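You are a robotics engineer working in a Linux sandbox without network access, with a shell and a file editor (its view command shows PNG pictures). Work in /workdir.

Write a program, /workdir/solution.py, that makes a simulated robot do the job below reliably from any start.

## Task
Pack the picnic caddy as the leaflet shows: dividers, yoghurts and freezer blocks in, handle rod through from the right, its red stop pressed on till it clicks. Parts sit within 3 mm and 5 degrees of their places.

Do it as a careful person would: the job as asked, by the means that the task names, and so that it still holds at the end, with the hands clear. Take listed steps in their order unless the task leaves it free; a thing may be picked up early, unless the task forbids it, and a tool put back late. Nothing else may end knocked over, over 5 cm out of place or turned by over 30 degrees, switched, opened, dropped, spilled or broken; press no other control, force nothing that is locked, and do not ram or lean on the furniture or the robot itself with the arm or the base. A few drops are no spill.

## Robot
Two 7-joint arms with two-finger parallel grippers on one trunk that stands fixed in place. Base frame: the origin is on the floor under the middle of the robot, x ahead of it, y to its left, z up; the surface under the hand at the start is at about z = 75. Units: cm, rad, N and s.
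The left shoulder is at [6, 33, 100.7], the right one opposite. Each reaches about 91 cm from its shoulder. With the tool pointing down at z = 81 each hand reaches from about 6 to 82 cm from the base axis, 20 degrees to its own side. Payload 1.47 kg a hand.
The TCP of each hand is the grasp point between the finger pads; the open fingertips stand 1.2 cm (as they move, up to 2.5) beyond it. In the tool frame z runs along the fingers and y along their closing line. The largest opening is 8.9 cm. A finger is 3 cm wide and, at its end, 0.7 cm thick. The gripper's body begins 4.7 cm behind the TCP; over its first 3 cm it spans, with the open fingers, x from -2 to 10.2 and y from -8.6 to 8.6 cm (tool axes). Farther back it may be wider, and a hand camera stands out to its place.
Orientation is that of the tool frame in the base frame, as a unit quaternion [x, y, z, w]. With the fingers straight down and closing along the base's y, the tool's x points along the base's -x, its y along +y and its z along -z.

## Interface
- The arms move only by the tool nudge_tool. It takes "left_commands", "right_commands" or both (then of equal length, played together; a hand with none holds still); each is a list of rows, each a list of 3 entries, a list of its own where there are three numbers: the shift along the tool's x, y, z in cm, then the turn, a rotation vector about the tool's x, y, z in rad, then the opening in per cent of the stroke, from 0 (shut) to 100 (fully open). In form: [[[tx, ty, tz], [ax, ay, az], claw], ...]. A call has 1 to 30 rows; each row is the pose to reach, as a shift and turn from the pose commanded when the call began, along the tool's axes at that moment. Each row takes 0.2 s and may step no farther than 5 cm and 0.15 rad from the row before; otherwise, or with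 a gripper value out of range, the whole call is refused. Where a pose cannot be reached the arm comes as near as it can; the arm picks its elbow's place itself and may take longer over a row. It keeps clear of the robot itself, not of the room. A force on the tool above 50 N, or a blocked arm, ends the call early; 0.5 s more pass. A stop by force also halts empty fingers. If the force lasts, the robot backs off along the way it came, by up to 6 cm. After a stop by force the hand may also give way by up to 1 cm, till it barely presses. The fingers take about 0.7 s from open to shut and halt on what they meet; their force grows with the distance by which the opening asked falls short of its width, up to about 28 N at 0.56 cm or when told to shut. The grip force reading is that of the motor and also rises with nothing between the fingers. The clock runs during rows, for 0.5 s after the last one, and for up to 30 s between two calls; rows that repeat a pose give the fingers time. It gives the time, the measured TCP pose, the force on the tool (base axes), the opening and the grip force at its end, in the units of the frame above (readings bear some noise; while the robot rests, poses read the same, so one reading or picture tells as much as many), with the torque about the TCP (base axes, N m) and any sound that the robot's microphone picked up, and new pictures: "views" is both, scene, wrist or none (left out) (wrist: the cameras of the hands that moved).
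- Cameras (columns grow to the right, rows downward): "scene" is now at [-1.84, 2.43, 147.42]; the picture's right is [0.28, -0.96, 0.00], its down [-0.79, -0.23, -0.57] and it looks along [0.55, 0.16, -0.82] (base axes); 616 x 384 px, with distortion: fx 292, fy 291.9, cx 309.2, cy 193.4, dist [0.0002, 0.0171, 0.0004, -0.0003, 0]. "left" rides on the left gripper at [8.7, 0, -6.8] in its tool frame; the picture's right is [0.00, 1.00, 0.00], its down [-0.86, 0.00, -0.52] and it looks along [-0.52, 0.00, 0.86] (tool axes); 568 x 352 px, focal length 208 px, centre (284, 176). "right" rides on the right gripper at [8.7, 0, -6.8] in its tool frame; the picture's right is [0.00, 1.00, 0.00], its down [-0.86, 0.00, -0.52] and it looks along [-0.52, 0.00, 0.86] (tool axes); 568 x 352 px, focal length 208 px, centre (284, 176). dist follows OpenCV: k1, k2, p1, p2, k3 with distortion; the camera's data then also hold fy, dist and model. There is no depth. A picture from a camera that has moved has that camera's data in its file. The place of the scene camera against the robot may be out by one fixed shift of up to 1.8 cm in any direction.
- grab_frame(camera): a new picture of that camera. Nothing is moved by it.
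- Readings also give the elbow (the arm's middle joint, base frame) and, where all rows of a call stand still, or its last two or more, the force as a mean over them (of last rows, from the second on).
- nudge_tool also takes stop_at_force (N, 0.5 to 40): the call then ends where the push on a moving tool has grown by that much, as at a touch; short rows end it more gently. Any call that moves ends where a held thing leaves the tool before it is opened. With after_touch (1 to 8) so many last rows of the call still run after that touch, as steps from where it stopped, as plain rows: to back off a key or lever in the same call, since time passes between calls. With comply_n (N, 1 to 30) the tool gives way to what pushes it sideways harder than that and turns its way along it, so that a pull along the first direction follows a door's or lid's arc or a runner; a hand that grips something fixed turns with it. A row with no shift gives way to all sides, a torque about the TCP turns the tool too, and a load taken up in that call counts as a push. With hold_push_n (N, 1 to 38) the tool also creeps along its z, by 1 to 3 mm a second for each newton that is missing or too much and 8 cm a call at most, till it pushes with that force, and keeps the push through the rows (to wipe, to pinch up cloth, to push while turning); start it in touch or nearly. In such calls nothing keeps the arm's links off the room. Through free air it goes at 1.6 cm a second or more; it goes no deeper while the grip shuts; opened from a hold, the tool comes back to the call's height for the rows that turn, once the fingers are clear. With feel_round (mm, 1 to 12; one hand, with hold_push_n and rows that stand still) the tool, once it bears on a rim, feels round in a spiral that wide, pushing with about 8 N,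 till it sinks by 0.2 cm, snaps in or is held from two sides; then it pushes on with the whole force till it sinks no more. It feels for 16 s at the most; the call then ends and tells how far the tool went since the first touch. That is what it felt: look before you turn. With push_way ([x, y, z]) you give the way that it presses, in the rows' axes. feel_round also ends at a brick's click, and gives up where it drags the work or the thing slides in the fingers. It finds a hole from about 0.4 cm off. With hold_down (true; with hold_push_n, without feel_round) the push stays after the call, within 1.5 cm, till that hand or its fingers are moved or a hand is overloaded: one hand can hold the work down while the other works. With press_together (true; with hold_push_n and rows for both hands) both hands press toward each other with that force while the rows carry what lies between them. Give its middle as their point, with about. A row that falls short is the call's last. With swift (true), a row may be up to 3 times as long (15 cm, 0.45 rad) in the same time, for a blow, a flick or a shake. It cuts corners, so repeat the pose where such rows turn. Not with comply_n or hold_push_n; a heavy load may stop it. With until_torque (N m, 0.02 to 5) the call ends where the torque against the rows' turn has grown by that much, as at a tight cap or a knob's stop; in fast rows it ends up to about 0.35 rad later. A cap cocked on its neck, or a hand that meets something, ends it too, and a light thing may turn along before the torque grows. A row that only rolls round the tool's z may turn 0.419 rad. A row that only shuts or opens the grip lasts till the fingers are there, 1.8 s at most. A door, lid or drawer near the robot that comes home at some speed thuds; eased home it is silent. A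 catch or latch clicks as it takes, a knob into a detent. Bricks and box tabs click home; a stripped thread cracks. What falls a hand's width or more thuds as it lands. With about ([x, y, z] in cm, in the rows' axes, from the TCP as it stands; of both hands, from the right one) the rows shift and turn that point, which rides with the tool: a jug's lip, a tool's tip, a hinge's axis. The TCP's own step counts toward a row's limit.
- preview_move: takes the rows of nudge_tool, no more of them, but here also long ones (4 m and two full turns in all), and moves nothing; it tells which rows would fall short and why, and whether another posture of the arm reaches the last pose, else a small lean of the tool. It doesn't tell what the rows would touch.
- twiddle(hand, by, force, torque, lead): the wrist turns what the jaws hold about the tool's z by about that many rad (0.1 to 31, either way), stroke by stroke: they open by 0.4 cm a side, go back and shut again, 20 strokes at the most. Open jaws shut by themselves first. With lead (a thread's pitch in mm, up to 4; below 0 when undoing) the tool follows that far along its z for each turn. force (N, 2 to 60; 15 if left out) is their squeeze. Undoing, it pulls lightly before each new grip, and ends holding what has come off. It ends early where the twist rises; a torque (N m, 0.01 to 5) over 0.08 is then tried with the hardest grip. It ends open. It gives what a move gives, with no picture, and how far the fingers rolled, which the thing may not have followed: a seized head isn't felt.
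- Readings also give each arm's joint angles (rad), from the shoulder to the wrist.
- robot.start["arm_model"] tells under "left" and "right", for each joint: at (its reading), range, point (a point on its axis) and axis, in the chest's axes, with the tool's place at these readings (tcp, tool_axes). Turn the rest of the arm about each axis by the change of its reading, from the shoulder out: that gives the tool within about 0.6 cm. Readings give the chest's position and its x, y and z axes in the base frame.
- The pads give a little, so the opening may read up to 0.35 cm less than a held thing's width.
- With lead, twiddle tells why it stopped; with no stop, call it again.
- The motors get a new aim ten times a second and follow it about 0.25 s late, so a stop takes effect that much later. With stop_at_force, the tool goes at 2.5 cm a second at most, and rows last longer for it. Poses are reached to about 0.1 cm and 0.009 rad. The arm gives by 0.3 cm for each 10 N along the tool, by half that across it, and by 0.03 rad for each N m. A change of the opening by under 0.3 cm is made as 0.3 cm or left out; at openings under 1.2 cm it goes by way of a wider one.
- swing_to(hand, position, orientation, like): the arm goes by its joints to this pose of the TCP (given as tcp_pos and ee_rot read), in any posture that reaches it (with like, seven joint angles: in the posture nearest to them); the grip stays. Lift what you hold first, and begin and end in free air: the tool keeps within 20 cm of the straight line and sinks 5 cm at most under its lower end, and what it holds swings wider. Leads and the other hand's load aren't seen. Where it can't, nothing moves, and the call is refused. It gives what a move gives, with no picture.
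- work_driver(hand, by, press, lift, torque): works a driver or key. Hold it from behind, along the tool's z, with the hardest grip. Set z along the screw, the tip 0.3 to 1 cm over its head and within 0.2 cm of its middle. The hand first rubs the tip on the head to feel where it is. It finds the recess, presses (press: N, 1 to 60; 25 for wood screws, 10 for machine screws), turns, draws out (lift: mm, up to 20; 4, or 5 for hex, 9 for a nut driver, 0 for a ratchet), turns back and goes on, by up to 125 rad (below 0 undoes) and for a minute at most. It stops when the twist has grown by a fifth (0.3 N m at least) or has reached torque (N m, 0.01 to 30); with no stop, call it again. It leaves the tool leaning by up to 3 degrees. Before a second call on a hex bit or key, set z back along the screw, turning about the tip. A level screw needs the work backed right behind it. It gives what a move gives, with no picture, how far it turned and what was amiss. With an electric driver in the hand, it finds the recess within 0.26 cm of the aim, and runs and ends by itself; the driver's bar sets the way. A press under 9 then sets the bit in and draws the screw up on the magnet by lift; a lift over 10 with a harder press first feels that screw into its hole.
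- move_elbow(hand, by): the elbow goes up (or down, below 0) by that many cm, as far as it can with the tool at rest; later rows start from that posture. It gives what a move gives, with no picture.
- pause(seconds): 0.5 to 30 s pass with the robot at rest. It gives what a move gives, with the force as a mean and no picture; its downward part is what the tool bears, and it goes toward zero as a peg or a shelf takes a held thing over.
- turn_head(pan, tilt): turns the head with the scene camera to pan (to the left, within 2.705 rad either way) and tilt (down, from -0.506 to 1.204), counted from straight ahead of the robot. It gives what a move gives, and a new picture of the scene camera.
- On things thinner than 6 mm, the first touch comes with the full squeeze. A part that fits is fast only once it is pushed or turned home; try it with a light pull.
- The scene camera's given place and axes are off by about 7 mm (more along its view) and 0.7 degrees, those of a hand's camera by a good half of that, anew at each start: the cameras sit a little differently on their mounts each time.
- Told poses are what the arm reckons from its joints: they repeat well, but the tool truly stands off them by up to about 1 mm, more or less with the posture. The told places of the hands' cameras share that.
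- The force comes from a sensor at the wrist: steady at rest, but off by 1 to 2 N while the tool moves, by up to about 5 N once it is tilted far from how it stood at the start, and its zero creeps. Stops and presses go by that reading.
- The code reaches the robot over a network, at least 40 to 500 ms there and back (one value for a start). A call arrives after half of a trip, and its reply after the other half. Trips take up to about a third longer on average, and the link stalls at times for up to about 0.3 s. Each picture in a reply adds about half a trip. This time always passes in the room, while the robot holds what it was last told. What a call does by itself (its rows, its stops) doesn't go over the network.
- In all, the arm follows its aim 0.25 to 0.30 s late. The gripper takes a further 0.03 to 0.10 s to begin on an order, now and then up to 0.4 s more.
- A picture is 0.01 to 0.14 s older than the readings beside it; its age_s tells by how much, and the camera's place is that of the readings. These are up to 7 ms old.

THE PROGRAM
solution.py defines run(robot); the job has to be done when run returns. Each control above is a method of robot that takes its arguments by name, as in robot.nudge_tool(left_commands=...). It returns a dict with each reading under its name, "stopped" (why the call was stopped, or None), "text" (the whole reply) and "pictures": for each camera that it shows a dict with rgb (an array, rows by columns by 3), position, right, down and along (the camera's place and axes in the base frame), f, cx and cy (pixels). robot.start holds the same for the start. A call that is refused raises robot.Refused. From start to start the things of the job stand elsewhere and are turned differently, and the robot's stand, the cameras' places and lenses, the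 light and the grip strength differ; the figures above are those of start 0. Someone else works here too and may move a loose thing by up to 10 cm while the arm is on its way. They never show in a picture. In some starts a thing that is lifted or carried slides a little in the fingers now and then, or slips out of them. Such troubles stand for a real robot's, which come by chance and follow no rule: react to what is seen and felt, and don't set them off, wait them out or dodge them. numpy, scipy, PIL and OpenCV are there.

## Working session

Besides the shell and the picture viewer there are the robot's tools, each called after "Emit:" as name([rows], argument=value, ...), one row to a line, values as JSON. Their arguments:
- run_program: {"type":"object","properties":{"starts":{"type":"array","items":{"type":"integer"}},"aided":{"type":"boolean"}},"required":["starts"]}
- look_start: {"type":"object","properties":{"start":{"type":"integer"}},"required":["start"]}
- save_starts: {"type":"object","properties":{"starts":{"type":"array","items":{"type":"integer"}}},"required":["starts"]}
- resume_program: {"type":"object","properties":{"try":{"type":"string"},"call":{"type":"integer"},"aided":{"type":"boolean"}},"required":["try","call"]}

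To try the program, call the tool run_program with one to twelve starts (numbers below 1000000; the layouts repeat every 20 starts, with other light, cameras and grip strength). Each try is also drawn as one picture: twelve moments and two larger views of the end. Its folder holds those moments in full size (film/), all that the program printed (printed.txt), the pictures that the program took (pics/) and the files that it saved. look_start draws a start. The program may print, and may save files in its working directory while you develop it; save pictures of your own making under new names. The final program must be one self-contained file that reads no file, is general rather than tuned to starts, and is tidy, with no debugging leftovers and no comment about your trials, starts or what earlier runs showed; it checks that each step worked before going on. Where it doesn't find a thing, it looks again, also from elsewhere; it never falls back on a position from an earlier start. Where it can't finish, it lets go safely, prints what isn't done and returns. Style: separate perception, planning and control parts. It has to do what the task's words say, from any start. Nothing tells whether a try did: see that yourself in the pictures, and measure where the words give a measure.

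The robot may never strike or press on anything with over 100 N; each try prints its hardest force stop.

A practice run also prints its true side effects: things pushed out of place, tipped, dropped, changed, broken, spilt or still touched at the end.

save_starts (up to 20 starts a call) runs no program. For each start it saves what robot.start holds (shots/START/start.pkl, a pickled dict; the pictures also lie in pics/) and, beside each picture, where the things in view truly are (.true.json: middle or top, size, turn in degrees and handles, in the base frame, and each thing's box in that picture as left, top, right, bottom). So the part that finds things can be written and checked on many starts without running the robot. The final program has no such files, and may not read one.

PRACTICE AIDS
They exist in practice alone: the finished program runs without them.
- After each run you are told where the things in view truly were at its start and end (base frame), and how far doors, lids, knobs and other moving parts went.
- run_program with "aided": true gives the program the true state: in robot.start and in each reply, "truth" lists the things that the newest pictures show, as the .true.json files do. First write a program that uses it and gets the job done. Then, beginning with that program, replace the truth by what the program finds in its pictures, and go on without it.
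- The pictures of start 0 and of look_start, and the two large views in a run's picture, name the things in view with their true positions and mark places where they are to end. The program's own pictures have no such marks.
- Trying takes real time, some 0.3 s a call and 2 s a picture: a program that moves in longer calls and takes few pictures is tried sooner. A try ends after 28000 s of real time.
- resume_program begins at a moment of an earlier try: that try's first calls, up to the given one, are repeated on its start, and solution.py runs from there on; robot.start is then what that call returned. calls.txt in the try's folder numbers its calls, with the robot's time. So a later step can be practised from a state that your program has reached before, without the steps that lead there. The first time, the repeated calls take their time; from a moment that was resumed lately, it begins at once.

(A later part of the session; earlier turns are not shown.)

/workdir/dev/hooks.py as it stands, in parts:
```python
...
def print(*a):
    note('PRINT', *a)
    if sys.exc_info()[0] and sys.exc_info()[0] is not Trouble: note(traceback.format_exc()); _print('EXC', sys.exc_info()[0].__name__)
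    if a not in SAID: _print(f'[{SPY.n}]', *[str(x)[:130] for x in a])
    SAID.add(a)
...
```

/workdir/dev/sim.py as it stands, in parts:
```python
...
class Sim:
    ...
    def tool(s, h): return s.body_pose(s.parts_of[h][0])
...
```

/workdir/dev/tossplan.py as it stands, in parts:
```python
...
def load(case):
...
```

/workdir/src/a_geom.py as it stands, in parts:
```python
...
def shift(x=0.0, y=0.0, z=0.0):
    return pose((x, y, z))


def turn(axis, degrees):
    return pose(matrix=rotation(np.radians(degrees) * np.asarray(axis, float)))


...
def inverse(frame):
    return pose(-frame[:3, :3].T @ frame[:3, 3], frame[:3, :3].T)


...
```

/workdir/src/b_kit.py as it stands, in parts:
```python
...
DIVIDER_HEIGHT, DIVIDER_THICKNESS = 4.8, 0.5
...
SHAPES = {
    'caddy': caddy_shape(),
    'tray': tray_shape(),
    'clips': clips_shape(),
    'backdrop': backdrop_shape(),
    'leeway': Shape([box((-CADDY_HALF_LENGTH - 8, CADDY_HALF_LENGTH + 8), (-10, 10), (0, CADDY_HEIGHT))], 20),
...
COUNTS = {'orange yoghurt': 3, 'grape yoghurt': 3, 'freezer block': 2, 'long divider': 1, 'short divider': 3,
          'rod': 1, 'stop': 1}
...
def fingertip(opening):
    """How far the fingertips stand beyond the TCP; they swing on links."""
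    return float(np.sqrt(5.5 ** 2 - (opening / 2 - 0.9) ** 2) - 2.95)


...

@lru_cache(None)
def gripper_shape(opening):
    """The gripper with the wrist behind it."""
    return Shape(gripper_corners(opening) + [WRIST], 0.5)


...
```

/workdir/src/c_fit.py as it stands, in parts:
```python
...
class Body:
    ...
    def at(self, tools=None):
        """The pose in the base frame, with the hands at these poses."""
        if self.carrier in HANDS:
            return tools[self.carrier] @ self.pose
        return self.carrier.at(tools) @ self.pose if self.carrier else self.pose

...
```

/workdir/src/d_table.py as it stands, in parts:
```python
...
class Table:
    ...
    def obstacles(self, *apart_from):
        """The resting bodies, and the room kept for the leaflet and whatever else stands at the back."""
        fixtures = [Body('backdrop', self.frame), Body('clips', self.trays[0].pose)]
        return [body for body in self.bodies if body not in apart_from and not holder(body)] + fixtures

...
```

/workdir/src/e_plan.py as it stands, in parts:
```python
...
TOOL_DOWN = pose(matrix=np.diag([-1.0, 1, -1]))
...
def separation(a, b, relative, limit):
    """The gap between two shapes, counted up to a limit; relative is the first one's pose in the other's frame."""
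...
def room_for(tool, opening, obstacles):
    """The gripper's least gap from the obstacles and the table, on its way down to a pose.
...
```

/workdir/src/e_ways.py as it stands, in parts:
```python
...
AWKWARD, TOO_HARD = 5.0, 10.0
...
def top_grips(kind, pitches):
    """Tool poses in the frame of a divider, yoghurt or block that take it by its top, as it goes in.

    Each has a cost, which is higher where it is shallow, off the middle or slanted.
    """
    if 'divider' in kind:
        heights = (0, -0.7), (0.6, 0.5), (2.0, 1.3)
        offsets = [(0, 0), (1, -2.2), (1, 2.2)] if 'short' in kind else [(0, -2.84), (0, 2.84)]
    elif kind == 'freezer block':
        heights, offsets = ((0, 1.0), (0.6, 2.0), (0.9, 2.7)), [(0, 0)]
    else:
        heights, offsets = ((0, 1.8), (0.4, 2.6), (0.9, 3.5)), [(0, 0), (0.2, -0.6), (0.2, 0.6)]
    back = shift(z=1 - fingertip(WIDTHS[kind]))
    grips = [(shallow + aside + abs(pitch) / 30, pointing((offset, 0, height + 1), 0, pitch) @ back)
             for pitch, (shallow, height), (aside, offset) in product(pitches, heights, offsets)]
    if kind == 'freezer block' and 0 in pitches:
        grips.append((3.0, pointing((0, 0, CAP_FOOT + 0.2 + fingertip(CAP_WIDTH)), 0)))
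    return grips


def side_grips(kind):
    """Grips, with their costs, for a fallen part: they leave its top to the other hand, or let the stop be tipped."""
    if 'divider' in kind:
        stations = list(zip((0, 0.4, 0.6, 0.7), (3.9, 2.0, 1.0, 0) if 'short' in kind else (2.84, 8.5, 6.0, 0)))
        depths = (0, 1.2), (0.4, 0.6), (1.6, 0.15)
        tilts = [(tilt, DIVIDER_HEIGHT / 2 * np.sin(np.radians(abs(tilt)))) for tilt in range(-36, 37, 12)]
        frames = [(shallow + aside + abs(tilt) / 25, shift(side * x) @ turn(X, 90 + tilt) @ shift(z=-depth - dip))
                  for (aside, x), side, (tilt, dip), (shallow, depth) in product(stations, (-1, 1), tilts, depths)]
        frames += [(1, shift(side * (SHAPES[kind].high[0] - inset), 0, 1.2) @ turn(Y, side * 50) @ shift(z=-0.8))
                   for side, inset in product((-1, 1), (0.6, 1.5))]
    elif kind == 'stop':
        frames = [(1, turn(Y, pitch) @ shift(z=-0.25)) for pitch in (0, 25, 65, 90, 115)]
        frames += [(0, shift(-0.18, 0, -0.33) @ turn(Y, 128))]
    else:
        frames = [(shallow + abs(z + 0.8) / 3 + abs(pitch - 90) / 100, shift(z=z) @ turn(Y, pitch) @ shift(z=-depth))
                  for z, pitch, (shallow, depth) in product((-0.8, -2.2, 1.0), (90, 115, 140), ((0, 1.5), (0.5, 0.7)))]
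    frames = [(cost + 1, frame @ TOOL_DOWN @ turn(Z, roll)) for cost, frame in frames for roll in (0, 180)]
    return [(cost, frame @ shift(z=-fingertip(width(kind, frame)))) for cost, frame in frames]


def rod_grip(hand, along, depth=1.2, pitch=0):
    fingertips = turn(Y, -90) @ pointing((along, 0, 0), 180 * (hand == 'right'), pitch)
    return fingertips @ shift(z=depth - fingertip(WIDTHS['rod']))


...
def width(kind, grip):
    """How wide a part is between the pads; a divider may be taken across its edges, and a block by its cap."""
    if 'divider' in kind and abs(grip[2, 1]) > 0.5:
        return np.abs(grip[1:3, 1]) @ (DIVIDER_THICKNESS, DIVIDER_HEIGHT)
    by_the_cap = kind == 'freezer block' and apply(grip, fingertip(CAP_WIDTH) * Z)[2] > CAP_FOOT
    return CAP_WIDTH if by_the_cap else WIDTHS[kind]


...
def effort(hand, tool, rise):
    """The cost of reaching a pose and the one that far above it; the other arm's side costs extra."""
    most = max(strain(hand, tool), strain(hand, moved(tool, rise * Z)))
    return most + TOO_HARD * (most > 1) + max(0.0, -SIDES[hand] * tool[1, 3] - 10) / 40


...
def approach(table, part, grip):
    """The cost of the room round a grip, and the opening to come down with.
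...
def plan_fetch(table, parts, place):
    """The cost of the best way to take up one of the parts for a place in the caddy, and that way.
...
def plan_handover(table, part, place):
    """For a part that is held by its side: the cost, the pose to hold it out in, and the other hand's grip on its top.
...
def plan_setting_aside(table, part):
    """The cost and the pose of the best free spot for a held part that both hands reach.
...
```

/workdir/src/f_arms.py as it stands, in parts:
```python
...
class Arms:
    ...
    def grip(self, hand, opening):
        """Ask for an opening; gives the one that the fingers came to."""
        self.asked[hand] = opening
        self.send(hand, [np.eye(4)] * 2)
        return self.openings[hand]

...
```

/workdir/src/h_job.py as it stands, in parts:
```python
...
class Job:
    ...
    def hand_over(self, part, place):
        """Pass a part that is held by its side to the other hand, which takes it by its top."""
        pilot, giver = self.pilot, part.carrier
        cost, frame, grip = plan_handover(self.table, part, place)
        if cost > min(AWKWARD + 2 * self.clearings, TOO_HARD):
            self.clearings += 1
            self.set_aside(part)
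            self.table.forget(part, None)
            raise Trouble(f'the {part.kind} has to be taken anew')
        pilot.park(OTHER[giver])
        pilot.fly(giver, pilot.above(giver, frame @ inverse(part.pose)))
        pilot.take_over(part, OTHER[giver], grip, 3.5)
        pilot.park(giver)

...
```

```bash
cd /workdir && python - <<'E'
import sys; sys.path.insert(0,'dev'); from ed import F
with F('src/e_ways.py') as f:
    f.sub('''        tilts = [(tilt, DIVIDER_HEIGHT / 2 * np.sin(np.radians(abs(tilt)))) for tilt in range(-36, 37, 12)]
        frames = [(shallow + aside + abs(tilt) / 25, shift(side * x) @ turn(X, 90 + tilt) @ shift(z=-depth - dip))
                  for (aside, x), side, (tilt, dip), (shallow, depth) in product(stations, (-1, 1), tilts, depths)]
''','''        slants = [(abs(tilt) / 25, turn(X, tilt) @ shift(z=-DIVIDER_HEIGHT / 2 * np.sin(np.radians(abs(tilt)))))
                  for tilt in range(-36, 37, 12)]
        slants += [(abs(pitch) / 50, turn(Y, pitch)) for pitch in (-55, -30, 30, 55)]
        frames = [(shallow + aside + skew, shift(side * x) @ turn(X, 90) @ slant @ shift(z=-depth))
                  for (aside, x), side, (skew, slant), (shallow, depth) in product(stations, (-1, 1), slants, depths)]
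''')
    f.sub('''def side_grips(kind):''','''@lru_cache(None)
def side_grips(kind):''')
    f.sub('''    return [(cost, frame @ shift(z=-fingertip(width(kind, frame)))) for cost, frame in frames]
''','''    grips = [(cost, frame @ shift(z=-fingertip(width(kind, frame)))) for cost, frame in frames]
    return [(cost, grip) for cost, grip in grips
            if separation(gripper_shape(round(width(kind, grip) + 1, 1)), SHAPES[kind], grip, 0.2) > 0.1]
''')
E
export OMP_NUM_THREADS=1 OPENBLAS_NUM_THREADS=1
cat > /tmp/t2.py <<'E'
exec(open('/workdir/dev/lib1.py').read())
for k in COUNTS:
    if k!='rod':
        t=time.time(); print(k,len(side_grips(k)),time.time()-t)
exec(open('/workdir/old/src_061/e_ways.py').read())
for k in COUNTS:
    if k!='rod': print(k,len(side_grips(k)))
E
python /tmp/t2.py
grep -E "HARD|BADHAND|^10002" /tmp/toss/plan0.txt | awk '{print $1}' | xargs -P2 -n3 python dev/tossplan.py | sort; grep ^10002 /tmp/toss/plan0.txt
```

```text
orange yoghurt 35 0.02701091766357422
grape yoghurt 35 0.026790618896484375
freezer block 32 0.02766251564025879
long divider 506 0.2076857089996338
short divider 536 0.10914492607116699
stop 12 0.0210263729095459
orange yoghurt 36
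grape yoghurt 36
freezer block 36
long divider 344
short divider 344
stop 12
10002 easy+BADHAND L18 short table [-13.3   2.7   5.3] up [ 0.93  0.37 -0.  ] cost 3.1  handover 9.3 aside 34.9 5s
10006 awkward+BADHAND L7 short tray [-21.7   4.    2.2] up [ 0.   -0.73  0.68] cost 5.8  clear 0.2 nudge 9.1 handover 5.3 aside 36.2 24s
10008 awkward L9 short caddy [-8.3  7.3  3.7] up [-0.5  -0.87  0.02] cost 8.5  clear inf nudge inf handover 2.4 12s
10014 awkward L4 short caddy [-4.8  2.   3.9] up [ 0.54  0.84 -0.02] cost 9.0  clear inf nudge inf handover 4.2 11s
10017 easy L18 short tray [-33.3   0.9   2.7] up [0.09 0.74 0.67] cost 4.0  handover 2.4 4s
10022 easy+BADHAND L14 short tray [-37.7   0.7   1.8] up [-0. -1.  0.] cost 2.5  handover 7.7 aside 12.9 6s
10058 HARD L6 short caddy [6.8 3.7 3.6] up [ 0.46 -0.89 -0.03] cost 14.2  clear inf nudge inf handover 0.8 26s
10073 HARD L16 short caddy [-8.4  4.9  5.7] up [ 0. -1. -0.] cost 10.3  clear inf nudge inf handover 1.4 22s
10076 HARD L15 short table [-13.8   6.7   0.2] up [-0.  1.  0.] cost 28.0  clear inf nudge inf 33s
10084 awkward L2 short caddy [-8.8  4.9  3.8] up [0.51 0.86 0.02] cost 7.7  clear inf nudge inf handover 2.5 11s
10085 easy+BADHAND L11 short tray [-21.7   3.9   1.8] up [-0. -1. -0.] cost 3.4  handover 8.0 aside 12.8 7s
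10089 easy+BADHAND L9 short tray [-26.7   2.6   1.8] up [ 0.14 -0.97  0.18] cost 3.9  handover 8.5 aside 33.6 8s
10094 room+BADHAND L16 short tray [-17.1   6.    1.4] up [0. 1. 0.] cost 15.4  clear 0.9 nudge 3.6 handover 8.7 aside 34.5 36s
10096 easy L2 short caddy [-6.3 10.4  4.2] up [-0.58  0.82  0.05] cost 2.9  handover 1.9 4s
10100 easy L11 short caddy [-12.4   3.6   5.9] up [-0.92  0.4  -0.  ] cost 4.4  handover 2.8 5s
10107 HARD L18 long  tray [-31.7   9.    2.5] up [ 0.   -0.58  0.81] cost 10.3  clear inf nudge inf handover 2.1 6s
10110 awkward L14 short caddy [7.5 8.7 3.8] up [-0.5  -0.87  0.02] cost 7.8  clear inf nudge inf handover 0.8 34s
10126 HARD L10 short caddy [-8.3  6.1  4.6] up [-0.49  0.78  0.39] cost 10.7  clear inf nudge inf handover 1.1 24s
10128 HARD L9 short caddy [-2.2  9.5  0.9] up [-0. -1.  0.] cost 10.4  clear inf nudge inf handover 2.6 25s
10002 awkward L18 short table [-13.3   2.7   5.3] up [ 0.93  0.37 -0.  ] cost 9.8  clear inf nudge 2.2 handover 1.2 5s
```

```bash
cd /workdir && python - <<'E'
import sys; sys.path.insert(0,'dev'); from ed import F
s=open('src/e_ways.py').read()
a=s.index('@lru_cache(None)\ndef side_grips'); b=s.index('def rod_grip(')
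s=s[:a]+'''def across_divider(kind):
    """Frames between the fingertips, with z toward the wrist, that have a divider by its edges; each has a cost."""
    stations = list(zip((0, 0.4, 0.6, 0.7), (3.9, 2.0, 1.0, 0) if 'short' in kind else (2.84, 8.5, 6.0, 0)))
    for (aside, x), side, (shallow, depth) in product(stations, (-1, 1), ((0, 1.2), (0.4, 0.6), (1.6, 0.15))):
        station = shift(side * x) @ turn(X, 90)
        for tilt in range(-36, 37, 12):
            dip = DIVIDER_HEIGHT / 2 * np.sin(np.radians(abs(tilt)))
            yield shallow + aside + abs(tilt) / 25, station @ turn(X, tilt) @ shift(z=-depth - dip)
        for pitch in (-55, -30, 30, 55):
            yield shallow + aside + abs(pitch) / 50, station @ turn(Y, pitch) @ shift(z=-depth)


@lru_cache(None)
def side_grips(kind):
    """Grips, with their costs, for a fallen part: they leave its top to the other hand, or let the stop be tipped."""
    if 'divider' in kind:
        frames = [(1, shift(side * (SHAPES[kind].high[0] - inset), 0, 1.2) @ turn(Y, side * 50) @ shift(z=-0.8))
                  for side, inset in product((-1, 1), (0.6, 1.5))] + list(across_divider(kind))
    elif kind == 'stop':
        frames = [(1, turn(Y, pitch) @ shift(z=-0.25)) for pitch in (0, 25, 65, 90, 115)]
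        frames += [(0, shift(-0.18, 0, -0.33) @ turn(Y, 128))]
    else:
        frames = [(shallow + abs(z + 0.8) / 3 + abs(pitch - 90) / 100, shift(z=z) @ turn(Y, pitch) @ shift(z=-depth))
                  for z, pitch, (shallow, depth) in product((-0.8, -2.2, 1.0), (90, 115, 140), ((0, 1.5), (0.5, 0.7)))]
    frames = [(cost + 1, frame @ TOOL_DOWN @ turn(Z, roll)) for cost, frame in frames for roll in (0, 180)]
    grips = [(cost, frame @ shift(z=-fingertip(width(kind, frame)))) for cost, frame in frames]
    return [(cost, grip) for cost, grip in grips if 'divider' not in kind
            or separation(gripper_shape(round(width(kind, grip) + 1, 1)), SHAPES[kind], grip, 0.2) > 0.1]


'''+s[b:]
open('src/e_ways.py','w').write(s)
with F('src/e_ways.py') as f:
    f.sub('''        offsets = [(0, 0), (1, -2.2), (1, 2.2)] if 'short' in kind else [(0, -2.84), (0, 2.84)]
''','''        offsets = [(0, 0), (1, -2.2), (1, 2.2), (2, -3.5), (2, 3.5)] if 'short' in kind else [(0, -2.84), (0, 2.84)]
''')
E
export OMP_NUM_THREADS=1 OPENBLAS_NUM_THREADS=1
python /tmp/t2.py | head -6
echo 10002 10006 10022 10085 10089 10094 | xargs -P2 -n3 python dev/tossplan.py | sort
cat > /tmp/t3.py <<'E'
import sys; sys.argv[0]='x'; exec(open('/workdir/dev/tossplan.py').read())
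for case in map(int,sys.argv[1:]):
    layout,stage,T,part,place=load(case); cost,way=plan_fetch(T,[part],place); tool=part.at()@way.grip
    obs=T.obstacles(part); sh=gripper_shape(round(way.opening,1))
    _print(case,f'{cost:.1f}',way.hand,'in caddy',(inverse(T.caddy.pose)@part.at())[:3,3],(inverse(T.caddy.pose)@part.at())[:3,0],'tool',tool[:3,3],tool[:3,2],'grip',way.grip[:3,3],way.grip[:3,2],f'effort {effort(way.hand,tool,12):.1f} appr {approach(T,part,way.grip)[0]:.1f}',[(o.kind,round(room_for(tool,way.opening,[o]),2)) for o in obs if room_for(tool,way.opening,[o])<.3][:4],flush=True)
E
echo 10008 10014 10058 10073 10084 10107 10110 10126 10128 10076 | xargs -P2 -n5 python /tmp/t3.py
```

```text
orange yoghurt 36 0.0008580684661865234
grape yoghurt 36 0.0007698535919189453
freezer block 36 0.0008873939514160156
long divider 506 0.19914650917053223
short divider 536 0.10621881484985352
stop 12 0.00032138824462890625
10002 easy+BADHAND L18 short table [-13.3   2.7   5.3] up [ 0.93  0.37 -0.  ] cost 3.1  handover 6.2 aside 34.9 6s
10006 awkward+BADHAND L7 short tray [-21.7   4.    2.2] up [ 0.   -0.73  0.68] cost 5.7  clear 0.2 nudge 9.1 handover 5.3 aside 36.2 23s
10022 easy L14 short tray [-37.7   0.7   1.8] up [-0. -1.  0.] cost 2.5  handover 4.2 5s
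10085 easy L11 short tray [-21.7   3.9   1.8] up [-0. -1. -0.] cost 3.4  handover 4.6 6s
10089 easy L9 short tray [-26.7   2.6   1.8] up [ 0.14 -0.97  0.18] cost 3.8  handover 4.7 7s
10094 room+BADHAND L16 short tray [-17.1   6.    1.4] up [0. 1. 0.] cost 15.4  clear 0.9 nudge 3.6 handover 5.1 aside 34.5 36s
10107 10.3 left in caddy [-33.     3.96   2.49] [0.99 0.12 0.  ] tool [58.43 39.61 77.89] [ 0.31  0.03 -0.95] grip [ 8.5  -0.33  0.24] [ 0.    0.81 -0.59] effort 0.0 appr 5.8 [('tray', np.float64(-0.3)), ('tray', np.float64(-0.3)), ('caddy', np.float64(-0.3)), ('short divider', np.float64(-0.3))]
10008 8.4 left in caddy [-8.39 -2.    3.75] [-0.03  0.86 -0.5 ] tool [47.73 27.56 81.84] [-0.    0.01 -1.  ] grip [-4.47 -0.99  0.  ] [ 0.5   0.87 -0.  ] effort 0.0 appr 6.3 [('caddy', -0.24), ('short divider', -0.2)]
10014 8.3 left in caddy [-8.58 -2.62  3.95] [-0.03 -0.84  0.54] tool [52.79 28.35 82.18] [-0.04 -0.02 -1.  ] grip [4.47 0.99 0.  ] [-0.5  -0.87 -0.  ] effort 0.0 appr 5.8 [('caddy', -0.28), ('short divider', -0.01)]
10110 7.7 left in caddy [7.9  1.99 3.75] [ 0.05 -0.87 -0.5 ] tool [45.17 -0.6  81.84] [-0.   -0.02 -1.  ] grip [-4.47 -0.99  0.  ] [ 0.5   0.87 -0.  ] effort 0.0 appr 5.8 [('caddy', -0.29)]
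10058 14.1 left in caddy [ 8.21 -1.26  3.56] [ 0.06 -0.89  0.46] tool [43.28 -7.5  81.49] [ 0.04  0.03 -1.  ] grip [ 4.47 -0.99  0.  ] [-0.5   0.87 -0.  ] effort 0.0 appr 12.1 [('caddy', -0.45)]
10126 10.6 left in caddy [-8.96  1.12  4.55] [ 0.03 -0.87 -0.49] tool [51.73  8.48 83.17] [ 0.42  0.46 -0.78] grip [-3.9   2.19  0.  ] [-0. -1. -0.] effort 0.0 appr 6.1 [('caddy', -0.29), ('short divider', -0.29)]
10073 10.2 left in caddy [-8.41 -1.72  5.72] [0.05 1.   0.  ] tool [41.61 23.71 80.57] [ 0.03  0.58 -0.81] grip [3.9  0.15 0.11] [0.   0.81 0.59] effort 0.0 appr 5.7 [('caddy', -0.27), ('short divider', 0.05), ('short divider', -0.24)]
10084 7.6 left in caddy [-8.54 -2.13  3.79] [ 0.03 -0.86  0.51] tool [54.83 18.09 81.91] [-0.01  0.02 -1.  ] grip [4.47 0.99 0.  ] [-0.5  -0.87 -0.  ] effort 0.0 appr 5.6 [('caddy', -0.22), ('short divider', 0.21)]
10128 10.3 left in caddy [-2.18 -0.27  0.93] [ 0.85 -0.53 -0.  ] tool [52.75 20.   77.59] [-0.19  0.09 -0.98] grip [ 2.   -1.66  0.35] [ 0.    0.98 -0.21] effort 0.0 appr 5.7 [('tray', np.float64(-0.2)), ('tray', np.float64(-0.2)), ('caddy', -0.21), ('short divider', np.float64(-0.2))]
10076 27.9 left in caddy [-14.9    0.9    0.23] [ 0.03  1.   -0.  ] tool [65.81 25.13 77.13] [-0.5   0.03 -0.87] grip [5.  1.9 0. ] [-0.5  -0.87 -0.  ] effort 11.8 appr 12.1 [('tray', np.float64(-0.37)), ('tray', np.float64(-0.37)), ('caddy', -0.47), ('short divider', np.float64(-0.37))]
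```

```bash
cd /workdir && python - <<'E'
import sys; sys.path.insert(0,'dev'); from ed import F
s=open('src/e_ways.py').read()
a=s.index('def across_divider'); b=s.index('@lru_cache(None)\ndef side_grips')
s=s[:a]+'''def across_divider(kind):
    """Frames between the fingertips, with z toward the wrist, that have a divider by its edges; each has a cost."""
    stations = list(zip((0, 0.4, 0.6, 0.7), (3.9, 2.0, 1.0, 0) if 'short' in kind else (2.84, 8.5, 6.0, 0)))
    holds = [*product(stations, [0], range(-36, 37, 12)), *product(stations, (-55, -30, 30, 55), [0]),
             *product([(0.8, SHAPES[kind].high[0] - 0.9)], (0, 30), (-15, 0, 15))]
    for ((aside, x), pitch, tilt), side in product(holds, (-1, 1)):
        frame = shift(side * x) @ turn(X, 90) @ turn(Y, side * pitch) @ turn(X, tilt)
        dip = DIVIDER_HEIGHT / 2 * np.sin(np.radians(abs(tilt)))
        for shallow, depth in (0, 1.2), (0.4, 0.6), (1.6, 0.15):
            yield shallow + aside + abs(pitch) / 50 + abs(tilt) / 25, frame @ shift(z=-depth - dip)


'''+s[b:]
open('src/e_ways.py','w').write(s)
E
export OMP_NUM_THREADS=1 OPENBLAS_NUM_THREADS=1
python /tmp/t2.py | head -5 | tail -2
echo 10008 10014 10058 10073 10084 10107 10110 10126 10128 10076 | xargs -P2 -n5 python /tmp/t3.py | cut -c1-210
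```

```text
long divider 578 0.23832106590270996
short divider 608 0.12088727951049805
10107 10.3 left in caddy [-33.     3.96   2.49] [0.99 0.12 0.  ] tool [58.43 39.61 77.89] [ 0.31  0.03 -0.95] grip [ 8.5  -0.33  0.24] [ 0.    0.81 -0.59] effort 0.0 appr 5.8 [('tray', np.float64(-0.3)), ('tray
10008 8.4 left in caddy [-8.39 -2.    3.75] [-0.03  0.86 -0.5 ] tool [47.73 27.56 81.84] [-0.    0.01 -1.  ] grip [-4.47 -0.99  0.  ] [ 0.5   0.87 -0.  ] effort 0.0 appr 6.3 [('caddy', -0.24), ('short divider',
10014 8.3 left in caddy [-8.58 -2.62  3.95] [-0.03 -0.84  0.54] tool [52.79 28.35 82.18] [-0.04 -0.02 -1.  ] grip [4.47 0.99 0.  ] [-0.5  -0.87 -0.  ] effort 0.0 appr 5.8 [('caddy', -0.28), ('short divider', -0
10110 5.5 left in caddy [7.9  1.99 3.75] [ 0.05 -0.87 -0.5 ] tool [45.94 -0.53 83.34] [-0.   -0.02 -1.  ] grip [-5.9 -1.9  0. ] [ 0.5   0.87 -0.  ] effort 0.0 appr 1.2 [('caddy', 0.17)]
10058 14.1 left in caddy [ 8.21 -1.26  3.56] [ 0.06 -0.89  0.46] tool [43.28 -7.5  81.49] [ 0.04  0.03 -1.  ] grip [ 4.47 -0.99  0.  ] [-0.5   0.87 -0.  ] effort 0.0 appr 12.1 [('caddy', -0.45)]
10126 10.4 left in caddy [-8.96  1.12  4.55] [ 0.03 -0.87 -0.49] tool [53.56  8.86 83.5 ] [-0.07  0.38 -0.92] grip [-5.67  1.51  0.  ] [ 0.5  -0.87 -0.  ] effort 0.0 appr 6.1 [('caddy', -0.29), ('short divider'
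10073 9.3 left in caddy [-8.41 -1.72  5.72] [0.05 1.   0.  ] tool [32.91 24.01 82.46] [-0. -0. -1.] grip [-4.8  -1.74  0.  ] [ 0.  1. -0.] effort 0.4 appr 6.3 [('caddy', -0.23), ('short divider', -0.27)]
10084 7.6 left in caddy [-8.54 -2.13  3.79] [ 0.03 -0.86  0.51] tool [54.83 18.09 81.91] [-0.01  0.02 -1.  ] grip [4.47 0.99 0.  ] [-0.5  -0.87 -0.  ] effort 0.0 appr 5.6 [('caddy', -0.22), ('short divider', 0.
10128 10.3 left in caddy [-2.18 -0.27  0.93] [ 0.85 -0.53 -0.  ] tool [52.75 20.   77.59] [-0.19  0.09 -0.98] grip [ 2.   -1.66  0.35] [ 0.    0.98 -0.21] effort 0.0 appr 5.7 [('tray', np.float64(-0.2)), ('tray
10076 27.9 left in caddy [-14.9    0.9    0.23] [ 0.03  1.   -0.  ] tool [65.81 25.13 77.13] [-0.5   0.03 -0.87] grip [5.  1.9 0. ] [-0.5  -0.87 -0.  ] effort 11.8 appr 12.1 [('tray', np.float64(-0.37)), ('tray
```

```bash
cd /workdir && python - <<'E'
import sys; sys.path.insert(0,'dev'); from ed import F
s=open('src/e_ways.py').read()
a=s.index('def across_divider'); b=s.index('@lru_cache(None)\ndef side_grips')
s=s[:a]+'''def across_divider(kind):
    """Frames between the fingertips, with z toward the wrist, that have a divider by its edges; each has a cost."""
    stations = zip((0, 0.4, 0.6, 0.7), (3.9, 2.0, 1.0, 0) if 'short' in kind else (2.84, 8.5, 6.0, 0))
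    slants = [(0, tilt) for tilt in range(-36, 37, 12)] + [(pitch, 0) for pitch in (-55, -30, 30, 55)]
    for (aside, x), side, (pitch, tilt) in product(stations, (-1, 1), slants):
        frame = shift(side * x) @ turn(X, 90 + tilt) @ turn(Y, pitch)
        dip = DIVIDER_HEIGHT / 2 * np.sin(np.radians(abs(tilt)))
        for shallow, depth in (0, 1.2), (0.4, 0.6), (1.6, 0.15):
            yield shallow + aside + abs(pitch) / 50 + abs(tilt) / 25, frame @ shift(z=-depth - dip)


'''+s[b:]
open('src/e_ways.py','w').write(s)
with F('src/h_job.py') as f:
    f.sub('''        cost, frame, grip = plan_handover(self.table, part, place)
        if cost > min(AWKWARD + 2 * self.clearings, TOO_HARD):
''','''        cost, frame, grip = plan_handover(self.table, part, place)
        awkward = cost > AWKWARD + 2 * self.clearings
        if cost > TOO_HARD or awkward and plan_setting_aside(self.table, part)[0] < TOO_HARD:
''')
E
cat src/c_fit.py
```

```text
# ======================================================================================
# Perception: cameras and model fitting
# ======================================================================================

HANDS = ('left', 'right')
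OPPONENT = np.array([[0.33, 0.34, 0.33], [0.8, -0.8, 0.0], [0.4, 0.4, -0.8]], 'f4')

# Hue and its tolerance, then the least and the greatest depth of colour, against the table's white.
TINTS = {
    'tray': (150, 30, 0.07, 0.28),
    'caddy': (-63, 9, 0.27, 0.75),
    'label': (-130, 30, 0.14, 1.0),
    'short divider': (-72, 10, 0.14, 0.40),
    'long divider': (-72, 10, 0.14, 0.40),
    'freezer block': (148, 16, 0.28, 2.0),
    'grape yoghurt': (24, 38, 0.14, 2.0),
    'orange yoghurt': (-59, 21, 0.22, 2.0),
    'rod': (-43, 12, 0.22, 0.65),
    'stop': (-6, 12, 0.5, 2.0),
}


class Mount:
    """What is known of one camera: the error of its told place, and its colour cast."""

    def __init__(self, spread):
        self.error = np.eye(4)
        self.spread = np.array(spread, float)
        self.gains = np.ones(3, 'f4')


class View:
    """One picture, with the camera's pose and the state of both hands."""

    def __init__(self, name, picture, mount, tools, openings, elbows):
        self.name, self.mount, self.tools = name, mount, tools
        self.rgb = np.asarray(picture['rgb'])
        axes = np.array([picture[key] for key in ('right', 'down', 'along')], float).T
        self.told = pose(picture['position'], Rotation.from_matrix(axes).as_matrix())
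        self.focal = np.array([picture['f'], picture.get('fy', picture['f'])], float)
        self.centre = np.array([picture['cx'], picture['cy']], float) - 0.5
        if picture.get('dist') is not None:
            lens = np.array([[self.focal[0], 0, self.centre[0]], [0, self.focal[1], self.centre[1]], [0, 0, 1]])
            self.rgb = cv2.undistort(self.rgb, lens, np.array(picture['dist'], float))
        self.size = np.array(self.rgb.shape[1::-1])
        self.colours = self.rgb.astype('f4') @ OPPONENT.T
        self.wobble, self.likenesses = np.eye(4), {}
        self.arms = [(arm_solids(tools[hand], openings[hand], elbows[hand], hand != name), tools[hand])
                     for hand in HANDS]

    @property
    def camera(self):
        return self.told @ self.mount.error @ self.wobble

    def project(self, points):
        """Pixels of points in the base frame, and whether they fall inside the picture."""
        local = apply(inverse(self.camera), points)
        pixels = local[..., :2] / np.maximum(local[..., 2:], 0.1) * self.focal + self.centre
        inside = (local[..., 2] > 1) & ((pixels > 3) & (pixels < self.size - 4)).all(-1)
        return pixels, inside

    def rays(self, pixels):
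        local = (np.asarray(pixels, float) - self.centre) / self.focal
        return np.concatenate([local, np.ones_like(local[..., :1])], -1) @ self.camera[:3, :3].T

    def likeness(self, kind):
        """How much each pixel has the colour of a kind of thing, from 0 to 1."""
        if kind not in self.likenesses:
            logs = np.log(cv2.GaussianBlur(self.rgb.astype('f4'), (0, 0), 0.7) * self.mount.gains + 12)
            red, blue = logs[..., 0] - logs[..., 1], logs[..., 2] - logs[..., 1]
            hue, tolerance, least, greatest = TINTS[kind]
            depth = np.hypot(red, blue)
            margins = ((tolerance - np.abs(wrap(np.degrees(np.arctan2(blue, red)) - hue))) / 6,
                       (depth - least) / 0.05, (greatest - depth) / 0.1)
            self.likenesses[kind] = np.clip(np.minimum.reduce(margins) + 0.5, 0, 1)
        return self.likenesses[kind]

    def on_level(self, pixels, height):
        """Where the pixels' rays meet a horizontal plane."""
        rays, eye = self.rays(pixels), self.camera[:3, 3]
        return eye + rays * ((height - eye[2]) / np.minimum(rays[..., 2:], -1e-3))


class Body:
    """A thing with a pose: in the base frame, a hand's tool frame or another body's frame."""

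    def __init__(self, kind, frame, carrier=None):
        self.kind, self.shape, self.pose, self.carrier = kind, SHAPES[kind], frame, carrier
        self.origin = frame
        self.support, self.tint, self.mark, self.shown = 0.0, 0.0, 0.0, False
        self.doubts, self.corrections = 0, 0

    def at(self, tools=None):
        """The pose in the base frame, with the hands at these poses."""
        if self.carrier in HANDS:
            return tools[self.carrier] @ self.pose
        return self.carrier.at(tools) @ self.pose if self.carrier else self.pose

    def stiffness(self, spread):
        """Inverse covariance in the body's axes, of a spread in its carrier's axes.

        A held body turns about the pads, any other about its own origin. A round one keeps its spin.
        """
        pivot = PAD_MIDDLE if self.carrier in HANDS else self.pose[:3, 3]
        rates = adjoint(shift(*-pivot) @ self.pose) / spread[:, None]
        return rates.T @ rates + np.diag([0, 0, 0, 0, 0, 1e7 * bool(self.shape.profile)])


def sample(image, pixels, method=cv2.INTER_LINEAR):
    pixels = pixels.astype('f4')
    return cv2.remap(image, pixels[..., 0], pixels[..., 1], method)


def holder(body):
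    """The hand that carries a body, if any."""
    return holder(body.carrier) if isinstance(body.carrier, Body) else body.carrier


def hidden(view, points, others, margin=0.08):
    """Which points in the base frame lie behind an arm or one of the bodies."""
    result = np.zeros(len(points), bool)
    eye = view.camera[:3, 3]
    for solids, frame in view.arms + [(body.shape, body.at(view.tools)) for body in others]:
        back = inverse(frame)
        local_eye, local = apply(back, eye), apply(back, points)
        near = ~result & solids.may_block(local_eye, local)
        if near.any():
            result[near] = solids.blocks(local_eye, local[near], margin)
    return result


class Trace:
    """The edge points of a body that one view shows."""

    def __init__(self, view, body, others):
        self.view, self.body = view, body
        frame, eye = body.at(view.tools), view.camera[:3, 3]
        local_eye = apply(inverse(frame), eye)
        points, tangents = body.shape.edges(local_eye)
        keep = view.project(apply(frame, points))[1]
        keep[keep] = ~body.shape.blocks(local_eye, points[keep])
        points, tangents = points[keep], tangents[keep]
        rays = points - local_eye
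        sideways = unit(np.cross(rays, tangents)) * np.linalg.norm(rays, axis=1)[:, None] / view.focal[0]
        keep = np.abs((unit(rays) * tangents).sum(1)) < 0.97
        for offset in (-2, 2):
            keep &= ~hidden(view, apply(frame, points + offset * sideways), others, 0.3)
        covered = [body.shape.blocks(local_eye, local_eye + 3 * (rays + offset * sideways), 0.0)
                   for offset in (-0.7, 0.7)]
        tangents = np.where((covered[1] & ~covered[0])[:, None], -tangents, tangents)
        self.points, self.tangents = points[keep], tangents[keep]
        self.outline = (covered[0] != covered[1])[keep]

    def place(self):
        """Camera-frame points, pixels and pixel normals, which point outward on the outline."""
        view = self.view
        frame = inverse(view.camera) @ self.body.at(view.tools)
        local = apply(frame, self.points)
        normals = unit(np.cross(local, self.tangents @ frame[:3, :3].T)[:, :2])
        return local, local[:, :2] / local[:, 2:] * view.focal + view.centre, normals, frame

    def measure(self, reach):
        """Look along each normal for the edge; keep where it is and how distinct."""
        _, pixels, normals, _ = self.place()
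        step = 0.5 if reach < 5 else 1.0
        offsets = np.arange(-np.ceil(reach / step) - 2, np.ceil(reach / step) + 3) * step
        along = normals[:, ::-1] * [1, -1]
        profile = 0
        for tap in (-1.2, 0, 1.2):
            at = ((pixels + tap * along)[:, None] + offsets[:, None] * normals[:, None]).astype('f4')
            profile = profile + cv2.remap(self.view.colours, at[..., 0], at[..., 1], cv2.INTER_CUBIC,
                                          borderMode=cv2.BORDER_REPLICATE) / 3
        slope = np.linalg.norm(profile[:, 2:] - profile[:, :-2], axis=2) / (2 * step)
        before, middle, after = slope[:, :-2], slope[:, 1:-1], slope[:, 2:]
        peaks = np.where((middle >= before) & (middle > after), middle, 0)
        best = (peaks * np.exp(-0.5 * (offsets[2:-2] / (0.6 * reach)) ** 2)).argmax(1)
        a, b, c = (values[np.arange(len(best)), best] for values in (before, peaks, after))
        found = offsets[2:-2][best] + step * np.clip(0.5 * (a - c) / np.minimum(a - 2 * b + c, -1e-6), -0.5, 0.5)
        self.targets = pixels + found[:, None] * normals
        self.strength = b ** 2 / (b ** 2 + 8.0 ** 2)

    def linearise(self):
        """Residuals in pixels, and their rates for a small motion of the body and of the camera."""
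        local, pixels, normals, frame = self.place()
        lateral = normals * self.view.focal / local[:, 2:]
        rate = np.c_[lateral, -(lateral * local[:, :2]).sum(1) / local[:, 2]]
        turned = rate @ frame[:3, :3]
        return (((self.targets - pixels) * normals).sum(1),
                np.c_[turned, np.cross(self.points, turned)], -np.c_[rate, np.cross(local, rate)])


def spreads(x, y, z, about_x, about_y, about_z):
    return np.array([x, y, z, *np.radians([about_x, about_y, about_z])])


VIEW_WOBBLE = spreads(0.05, 0.05, 0.05, 0.1, 0.1, 0.1)
LEAST_SUPPORT, CLEAR_SUPPORT, SURE_SUPPORT, AMPLE_SUPPORT = 0.55, 0.75, 0.86, 0.92


def fit(views, free, others=(), mounts=(), reaches=(4, 3, 2, 2, 1.5)):
    """Move bodies, and camera mounts, till the bodies' edges lie on those in the views.

    free maps each body to how far it may be from its present pose, along and about its
    carrier's axes. Each body's support becomes the share of its outline that was found in place,
    or less where its colour is lacking.
    """
    slots = ([(body, 'pose', body.stiffness(spread)) for body, spread in free.items()]
             + [(mount, 'error', np.diag(mount.spread ** -2)) for mount in mounts]
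             + [(view, 'wobble', np.diag(VIEW_WOBBLE ** -2)) for view in views])
    index = {id(owner): np.arange(6 * i, 6 * i + 6) for i, (owner, _, _) in enumerate(slots)}
    for view in views:
        view.wobble = np.eye(4)
    origins = [np.eye(4) if field == 'error' else getattr(owner, field) for owner, field, _ in slots]
    stiffness = block_diag(*[block for _, _, block in slots])
    everything = list(dict.fromkeys([*free, *others]))
    for reach in reaches:
        traces = [Trace(view, body, [other for other in everything if other is not body])
                  for view in views for body in free]
        traces = [trace for trace in traces if len(trace.points) > 3]
        for trace in traces:
            trace.measure(reach)
        for scale in (0.6 * reach, 0.3 * reach, 0.25 * reach):
            strays = [inverse(origin) @ getattr(owner, field) for origin, (owner, field, _) in zip(origins, slots)]
            matrix = stiffness.copy()
            vector = -stiffness @ np.concatenate([np.r_[stray[:3, 3], rotvec(stray)] for stray in strays])
            for trace in traces:
                residual, by_body, by_camera = trace.linearise()
                weight = trace.strength * np.where(trace.outline, 1.0, 0.4) / (1 + (residual / scale) ** 2)
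                terms = [(trace.body, by_body), (trace.view, by_camera), (trace.view.mount, by_camera),
                         (trace.body.carrier, by_body @ adjoint(inverse(trace.body.pose)))]
                columns = np.concatenate([index[id(owner)] for owner, _ in terms if id(owner) in index])
                rates = np.hstack([rate for owner, rate in terms if id(owner) in index])
                matrix[np.ix_(columns, columns)] += rates.T @ (weight[:, None] * rates)
                vector[columns] += rates.T @ (weight * residual)
            for (owner, field, _), step in zip(slots, np.linalg.solve(matrix, vector).reshape(-1, 6)):
                setattr(owner, field, getattr(owner, field) @ pose(step[:3], rotation(step[3:])))
    for body in free:
        own = [trace for trace in traces if trace.body is body]
        body.tint, body.shown = tint(own), sum(trace.outline.sum() for trace in own) > 20
        body.support = support(own) * min(1.0, 0.4 + 4 * body.tint)
    return traces


def runs_lengthwise(shape, tangents):
    return np.abs(tangents[:, np.argmax(shape.high - shape.low)]) > 0.8


def tint(traces):
    """The share of the pixels just inside an outline that have the body's colour."""
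    total, count = 0.0, 1e-6
    for trace in traces:
        _, pixels, normals, _ = trace.place()
        total += sample(trace.view.likeness(trace.body.kind), (pixels - 2 * normals)[None])[0] @ trace.outline
        count += trace.outline.sum()
    return float(total / count)


def support(traces):
    """The share of an outline that was found in place.

    Its ends count as much as its long sides, and each view about as much as any other.
    """
    total, weight = 0.0, 1e-6
    for trace in traces:
        hits = (np.abs(trace.linearise()[0]) < 1.0) & (trace.strength > 0.15)
        lengthwise = runs_lengthwise(trace.body.shape, trace.tangents)
        for group in (hits[trace.outline & lengthwise], hits[trace.outline & ~lengthwise]):
            total += group.sum() / (len(group) + 15)
            weight += len(group) / (len(group) + 15)
    return float(total / weight)


def merit(body):
    """How well a fitted body's outline and colour agree with the views; standing on its head is less likely."""
    return body.support + 0.5 * body.tint + 2 * body.mark - 0.05 * (body.pose[2, 2] < -0.9 and not holder(body))


def edge_maps(view, blur):
    """For each of eight directions, how distinct an edge across it lies within so many pixels."""
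    colours = cv2.GaussianBlur(view.colours, (0, 0), 0.8)
    across, down = (cv2.Sobel(colours, -1, dx, 1 - dx, scale=0.125) for dx in (1, 0))
    whole = (across ** 2 + down ** 2).sum(2) + 1e-6
    maps = []
    for c, s, _ in ring(1, 0, 16)[:8]:
        share = ((c * across + s * down) ** 2).sum(2)
        maps.append(cv2.dilate((share / (share + 5.0 ** 2) * (share / whole) ** 3).astype('f4'),
                               np.ones((2 * blur + 1,) * 2)))
    return np.array(maps)


def scan(views, body, others, count=3):
    """The likeliest poses of a body that slid and turned a little: on the table, or between the pads."""
    plane = shift(*PAD_MIDDLE) @ turn(X, 90) if body.carrier in HANDS else pose(body.pose[:3, 3])
    in_plane = inverse(plane) @ body.pose
    radius = np.linalg.norm(apply(in_plane, body.shape.skeleton)[:, :2], axis=1).max()
    spins = body.shape.profile and abs(in_plane[2, 2]) > 0.95
    angles = np.linspace(-24, 24, 2 * round(1.7 * radius) + 1) if not spins else [0.0]
    slides = np.stack(np.meshgrid(*[np.linspace(-2, 2, 21)] * 2, [0], indexing='ij'), -1).reshape(-1, 3)
    scores = np.zeros((len(angles), len(slides)))
    for view in views:
        trace, frame = Trace(view, body, others), body.at(view.tools) @ inverse(in_plane)
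        if trace.outline.sum() < 10:
            continue
        maps = edge_maps(view, int(np.ceil(0.1 * view.focal[0] / gap(frame, view.camera)[0])))
        points, tangents = trace.points[trace.outline], trace.tangents[trace.outline]
        lengthwise = runs_lengthwise(body.shape, tangents)
        weights = 1 / (np.where(lengthwise, lengthwise.sum(), (~lengthwise).sum()) + 15)
        for row, angle in zip(scores, angles):
            turned = frame @ turn(Z, angle) @ in_plane
            ways = view.project(apply(turned, points + 0.1 * tangents))[0] - view.project(apply(turned, points))[0]
            directions = np.round(np.arctan2(ways[:, 0], -ways[:, 1]) * 8 / np.pi).astype(int) % 8
            pixels, inside = view.project(apply(turned, points) + (slides @ frame[:3, :3].T)[:, None])
            columns, lines = np.moveaxis(np.where(inside[..., None], pixels.round(), 0).astype(int), -1, 0)
            row += (maps[directions, lines, columns] * inside) @ weights
    scores = scores.reshape(len(angles), 21, 21)
    peaks = np.argwhere(scores >= maximum_filter(scores, 5))
    return [plane @ shift(*slides[21 * i + j]) @ turn(Z, angles[k]) @ in_plane
            for k, i, j in sorted(peaks, key=lambda peak: -scores[tuple(peak)])[:count]]


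def apparent_shift(views, body, frame):
    """By how many pixels a body would move in the views, at the most, if it had another pose."""
    change = inverse(body.pose) @ frame
    points = [body.shape.low * Z, body.shape.high * Z] if body.shape.profile else np.vstack(body.shape.corners)
    shifts = [0.0]
    for view in views:
        (a, inside), (b, _) = (view.project(apply(body.at(view.tools) @ t, points)) for t in (np.eye(4), change))
        shifts += list(np.linalg.norm(a - b, axis=1)[inside])
    return max(shifts)


def try_around(views, body, origin, others, spread, margin):
    """Fit a body anew from the likeliest poses near one.

    A pose elsewhere has to look different, and better by a margin.
    """
    first = body.pose
    fits = [(merit(body) + margin, body.pose, body.support, body.tint)]
    body.pose = origin
    for body.pose in scan(views, body, others):
        fit(views, {body: spread}, others, reaches=(4, 3, 2, 1.5))
        same = np.less(gap(first, body.pose), (0.5, 3)).all()
        if body.shown and (same or apparent_shift(views, body, first) > 3):
            fits.append((merit(body) + margin * same, body.pose, body.support, body.tint))
    _, body.pose, body.support, body.tint = max(fits, key=lambda option: option[0])
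    body.shown = True
```

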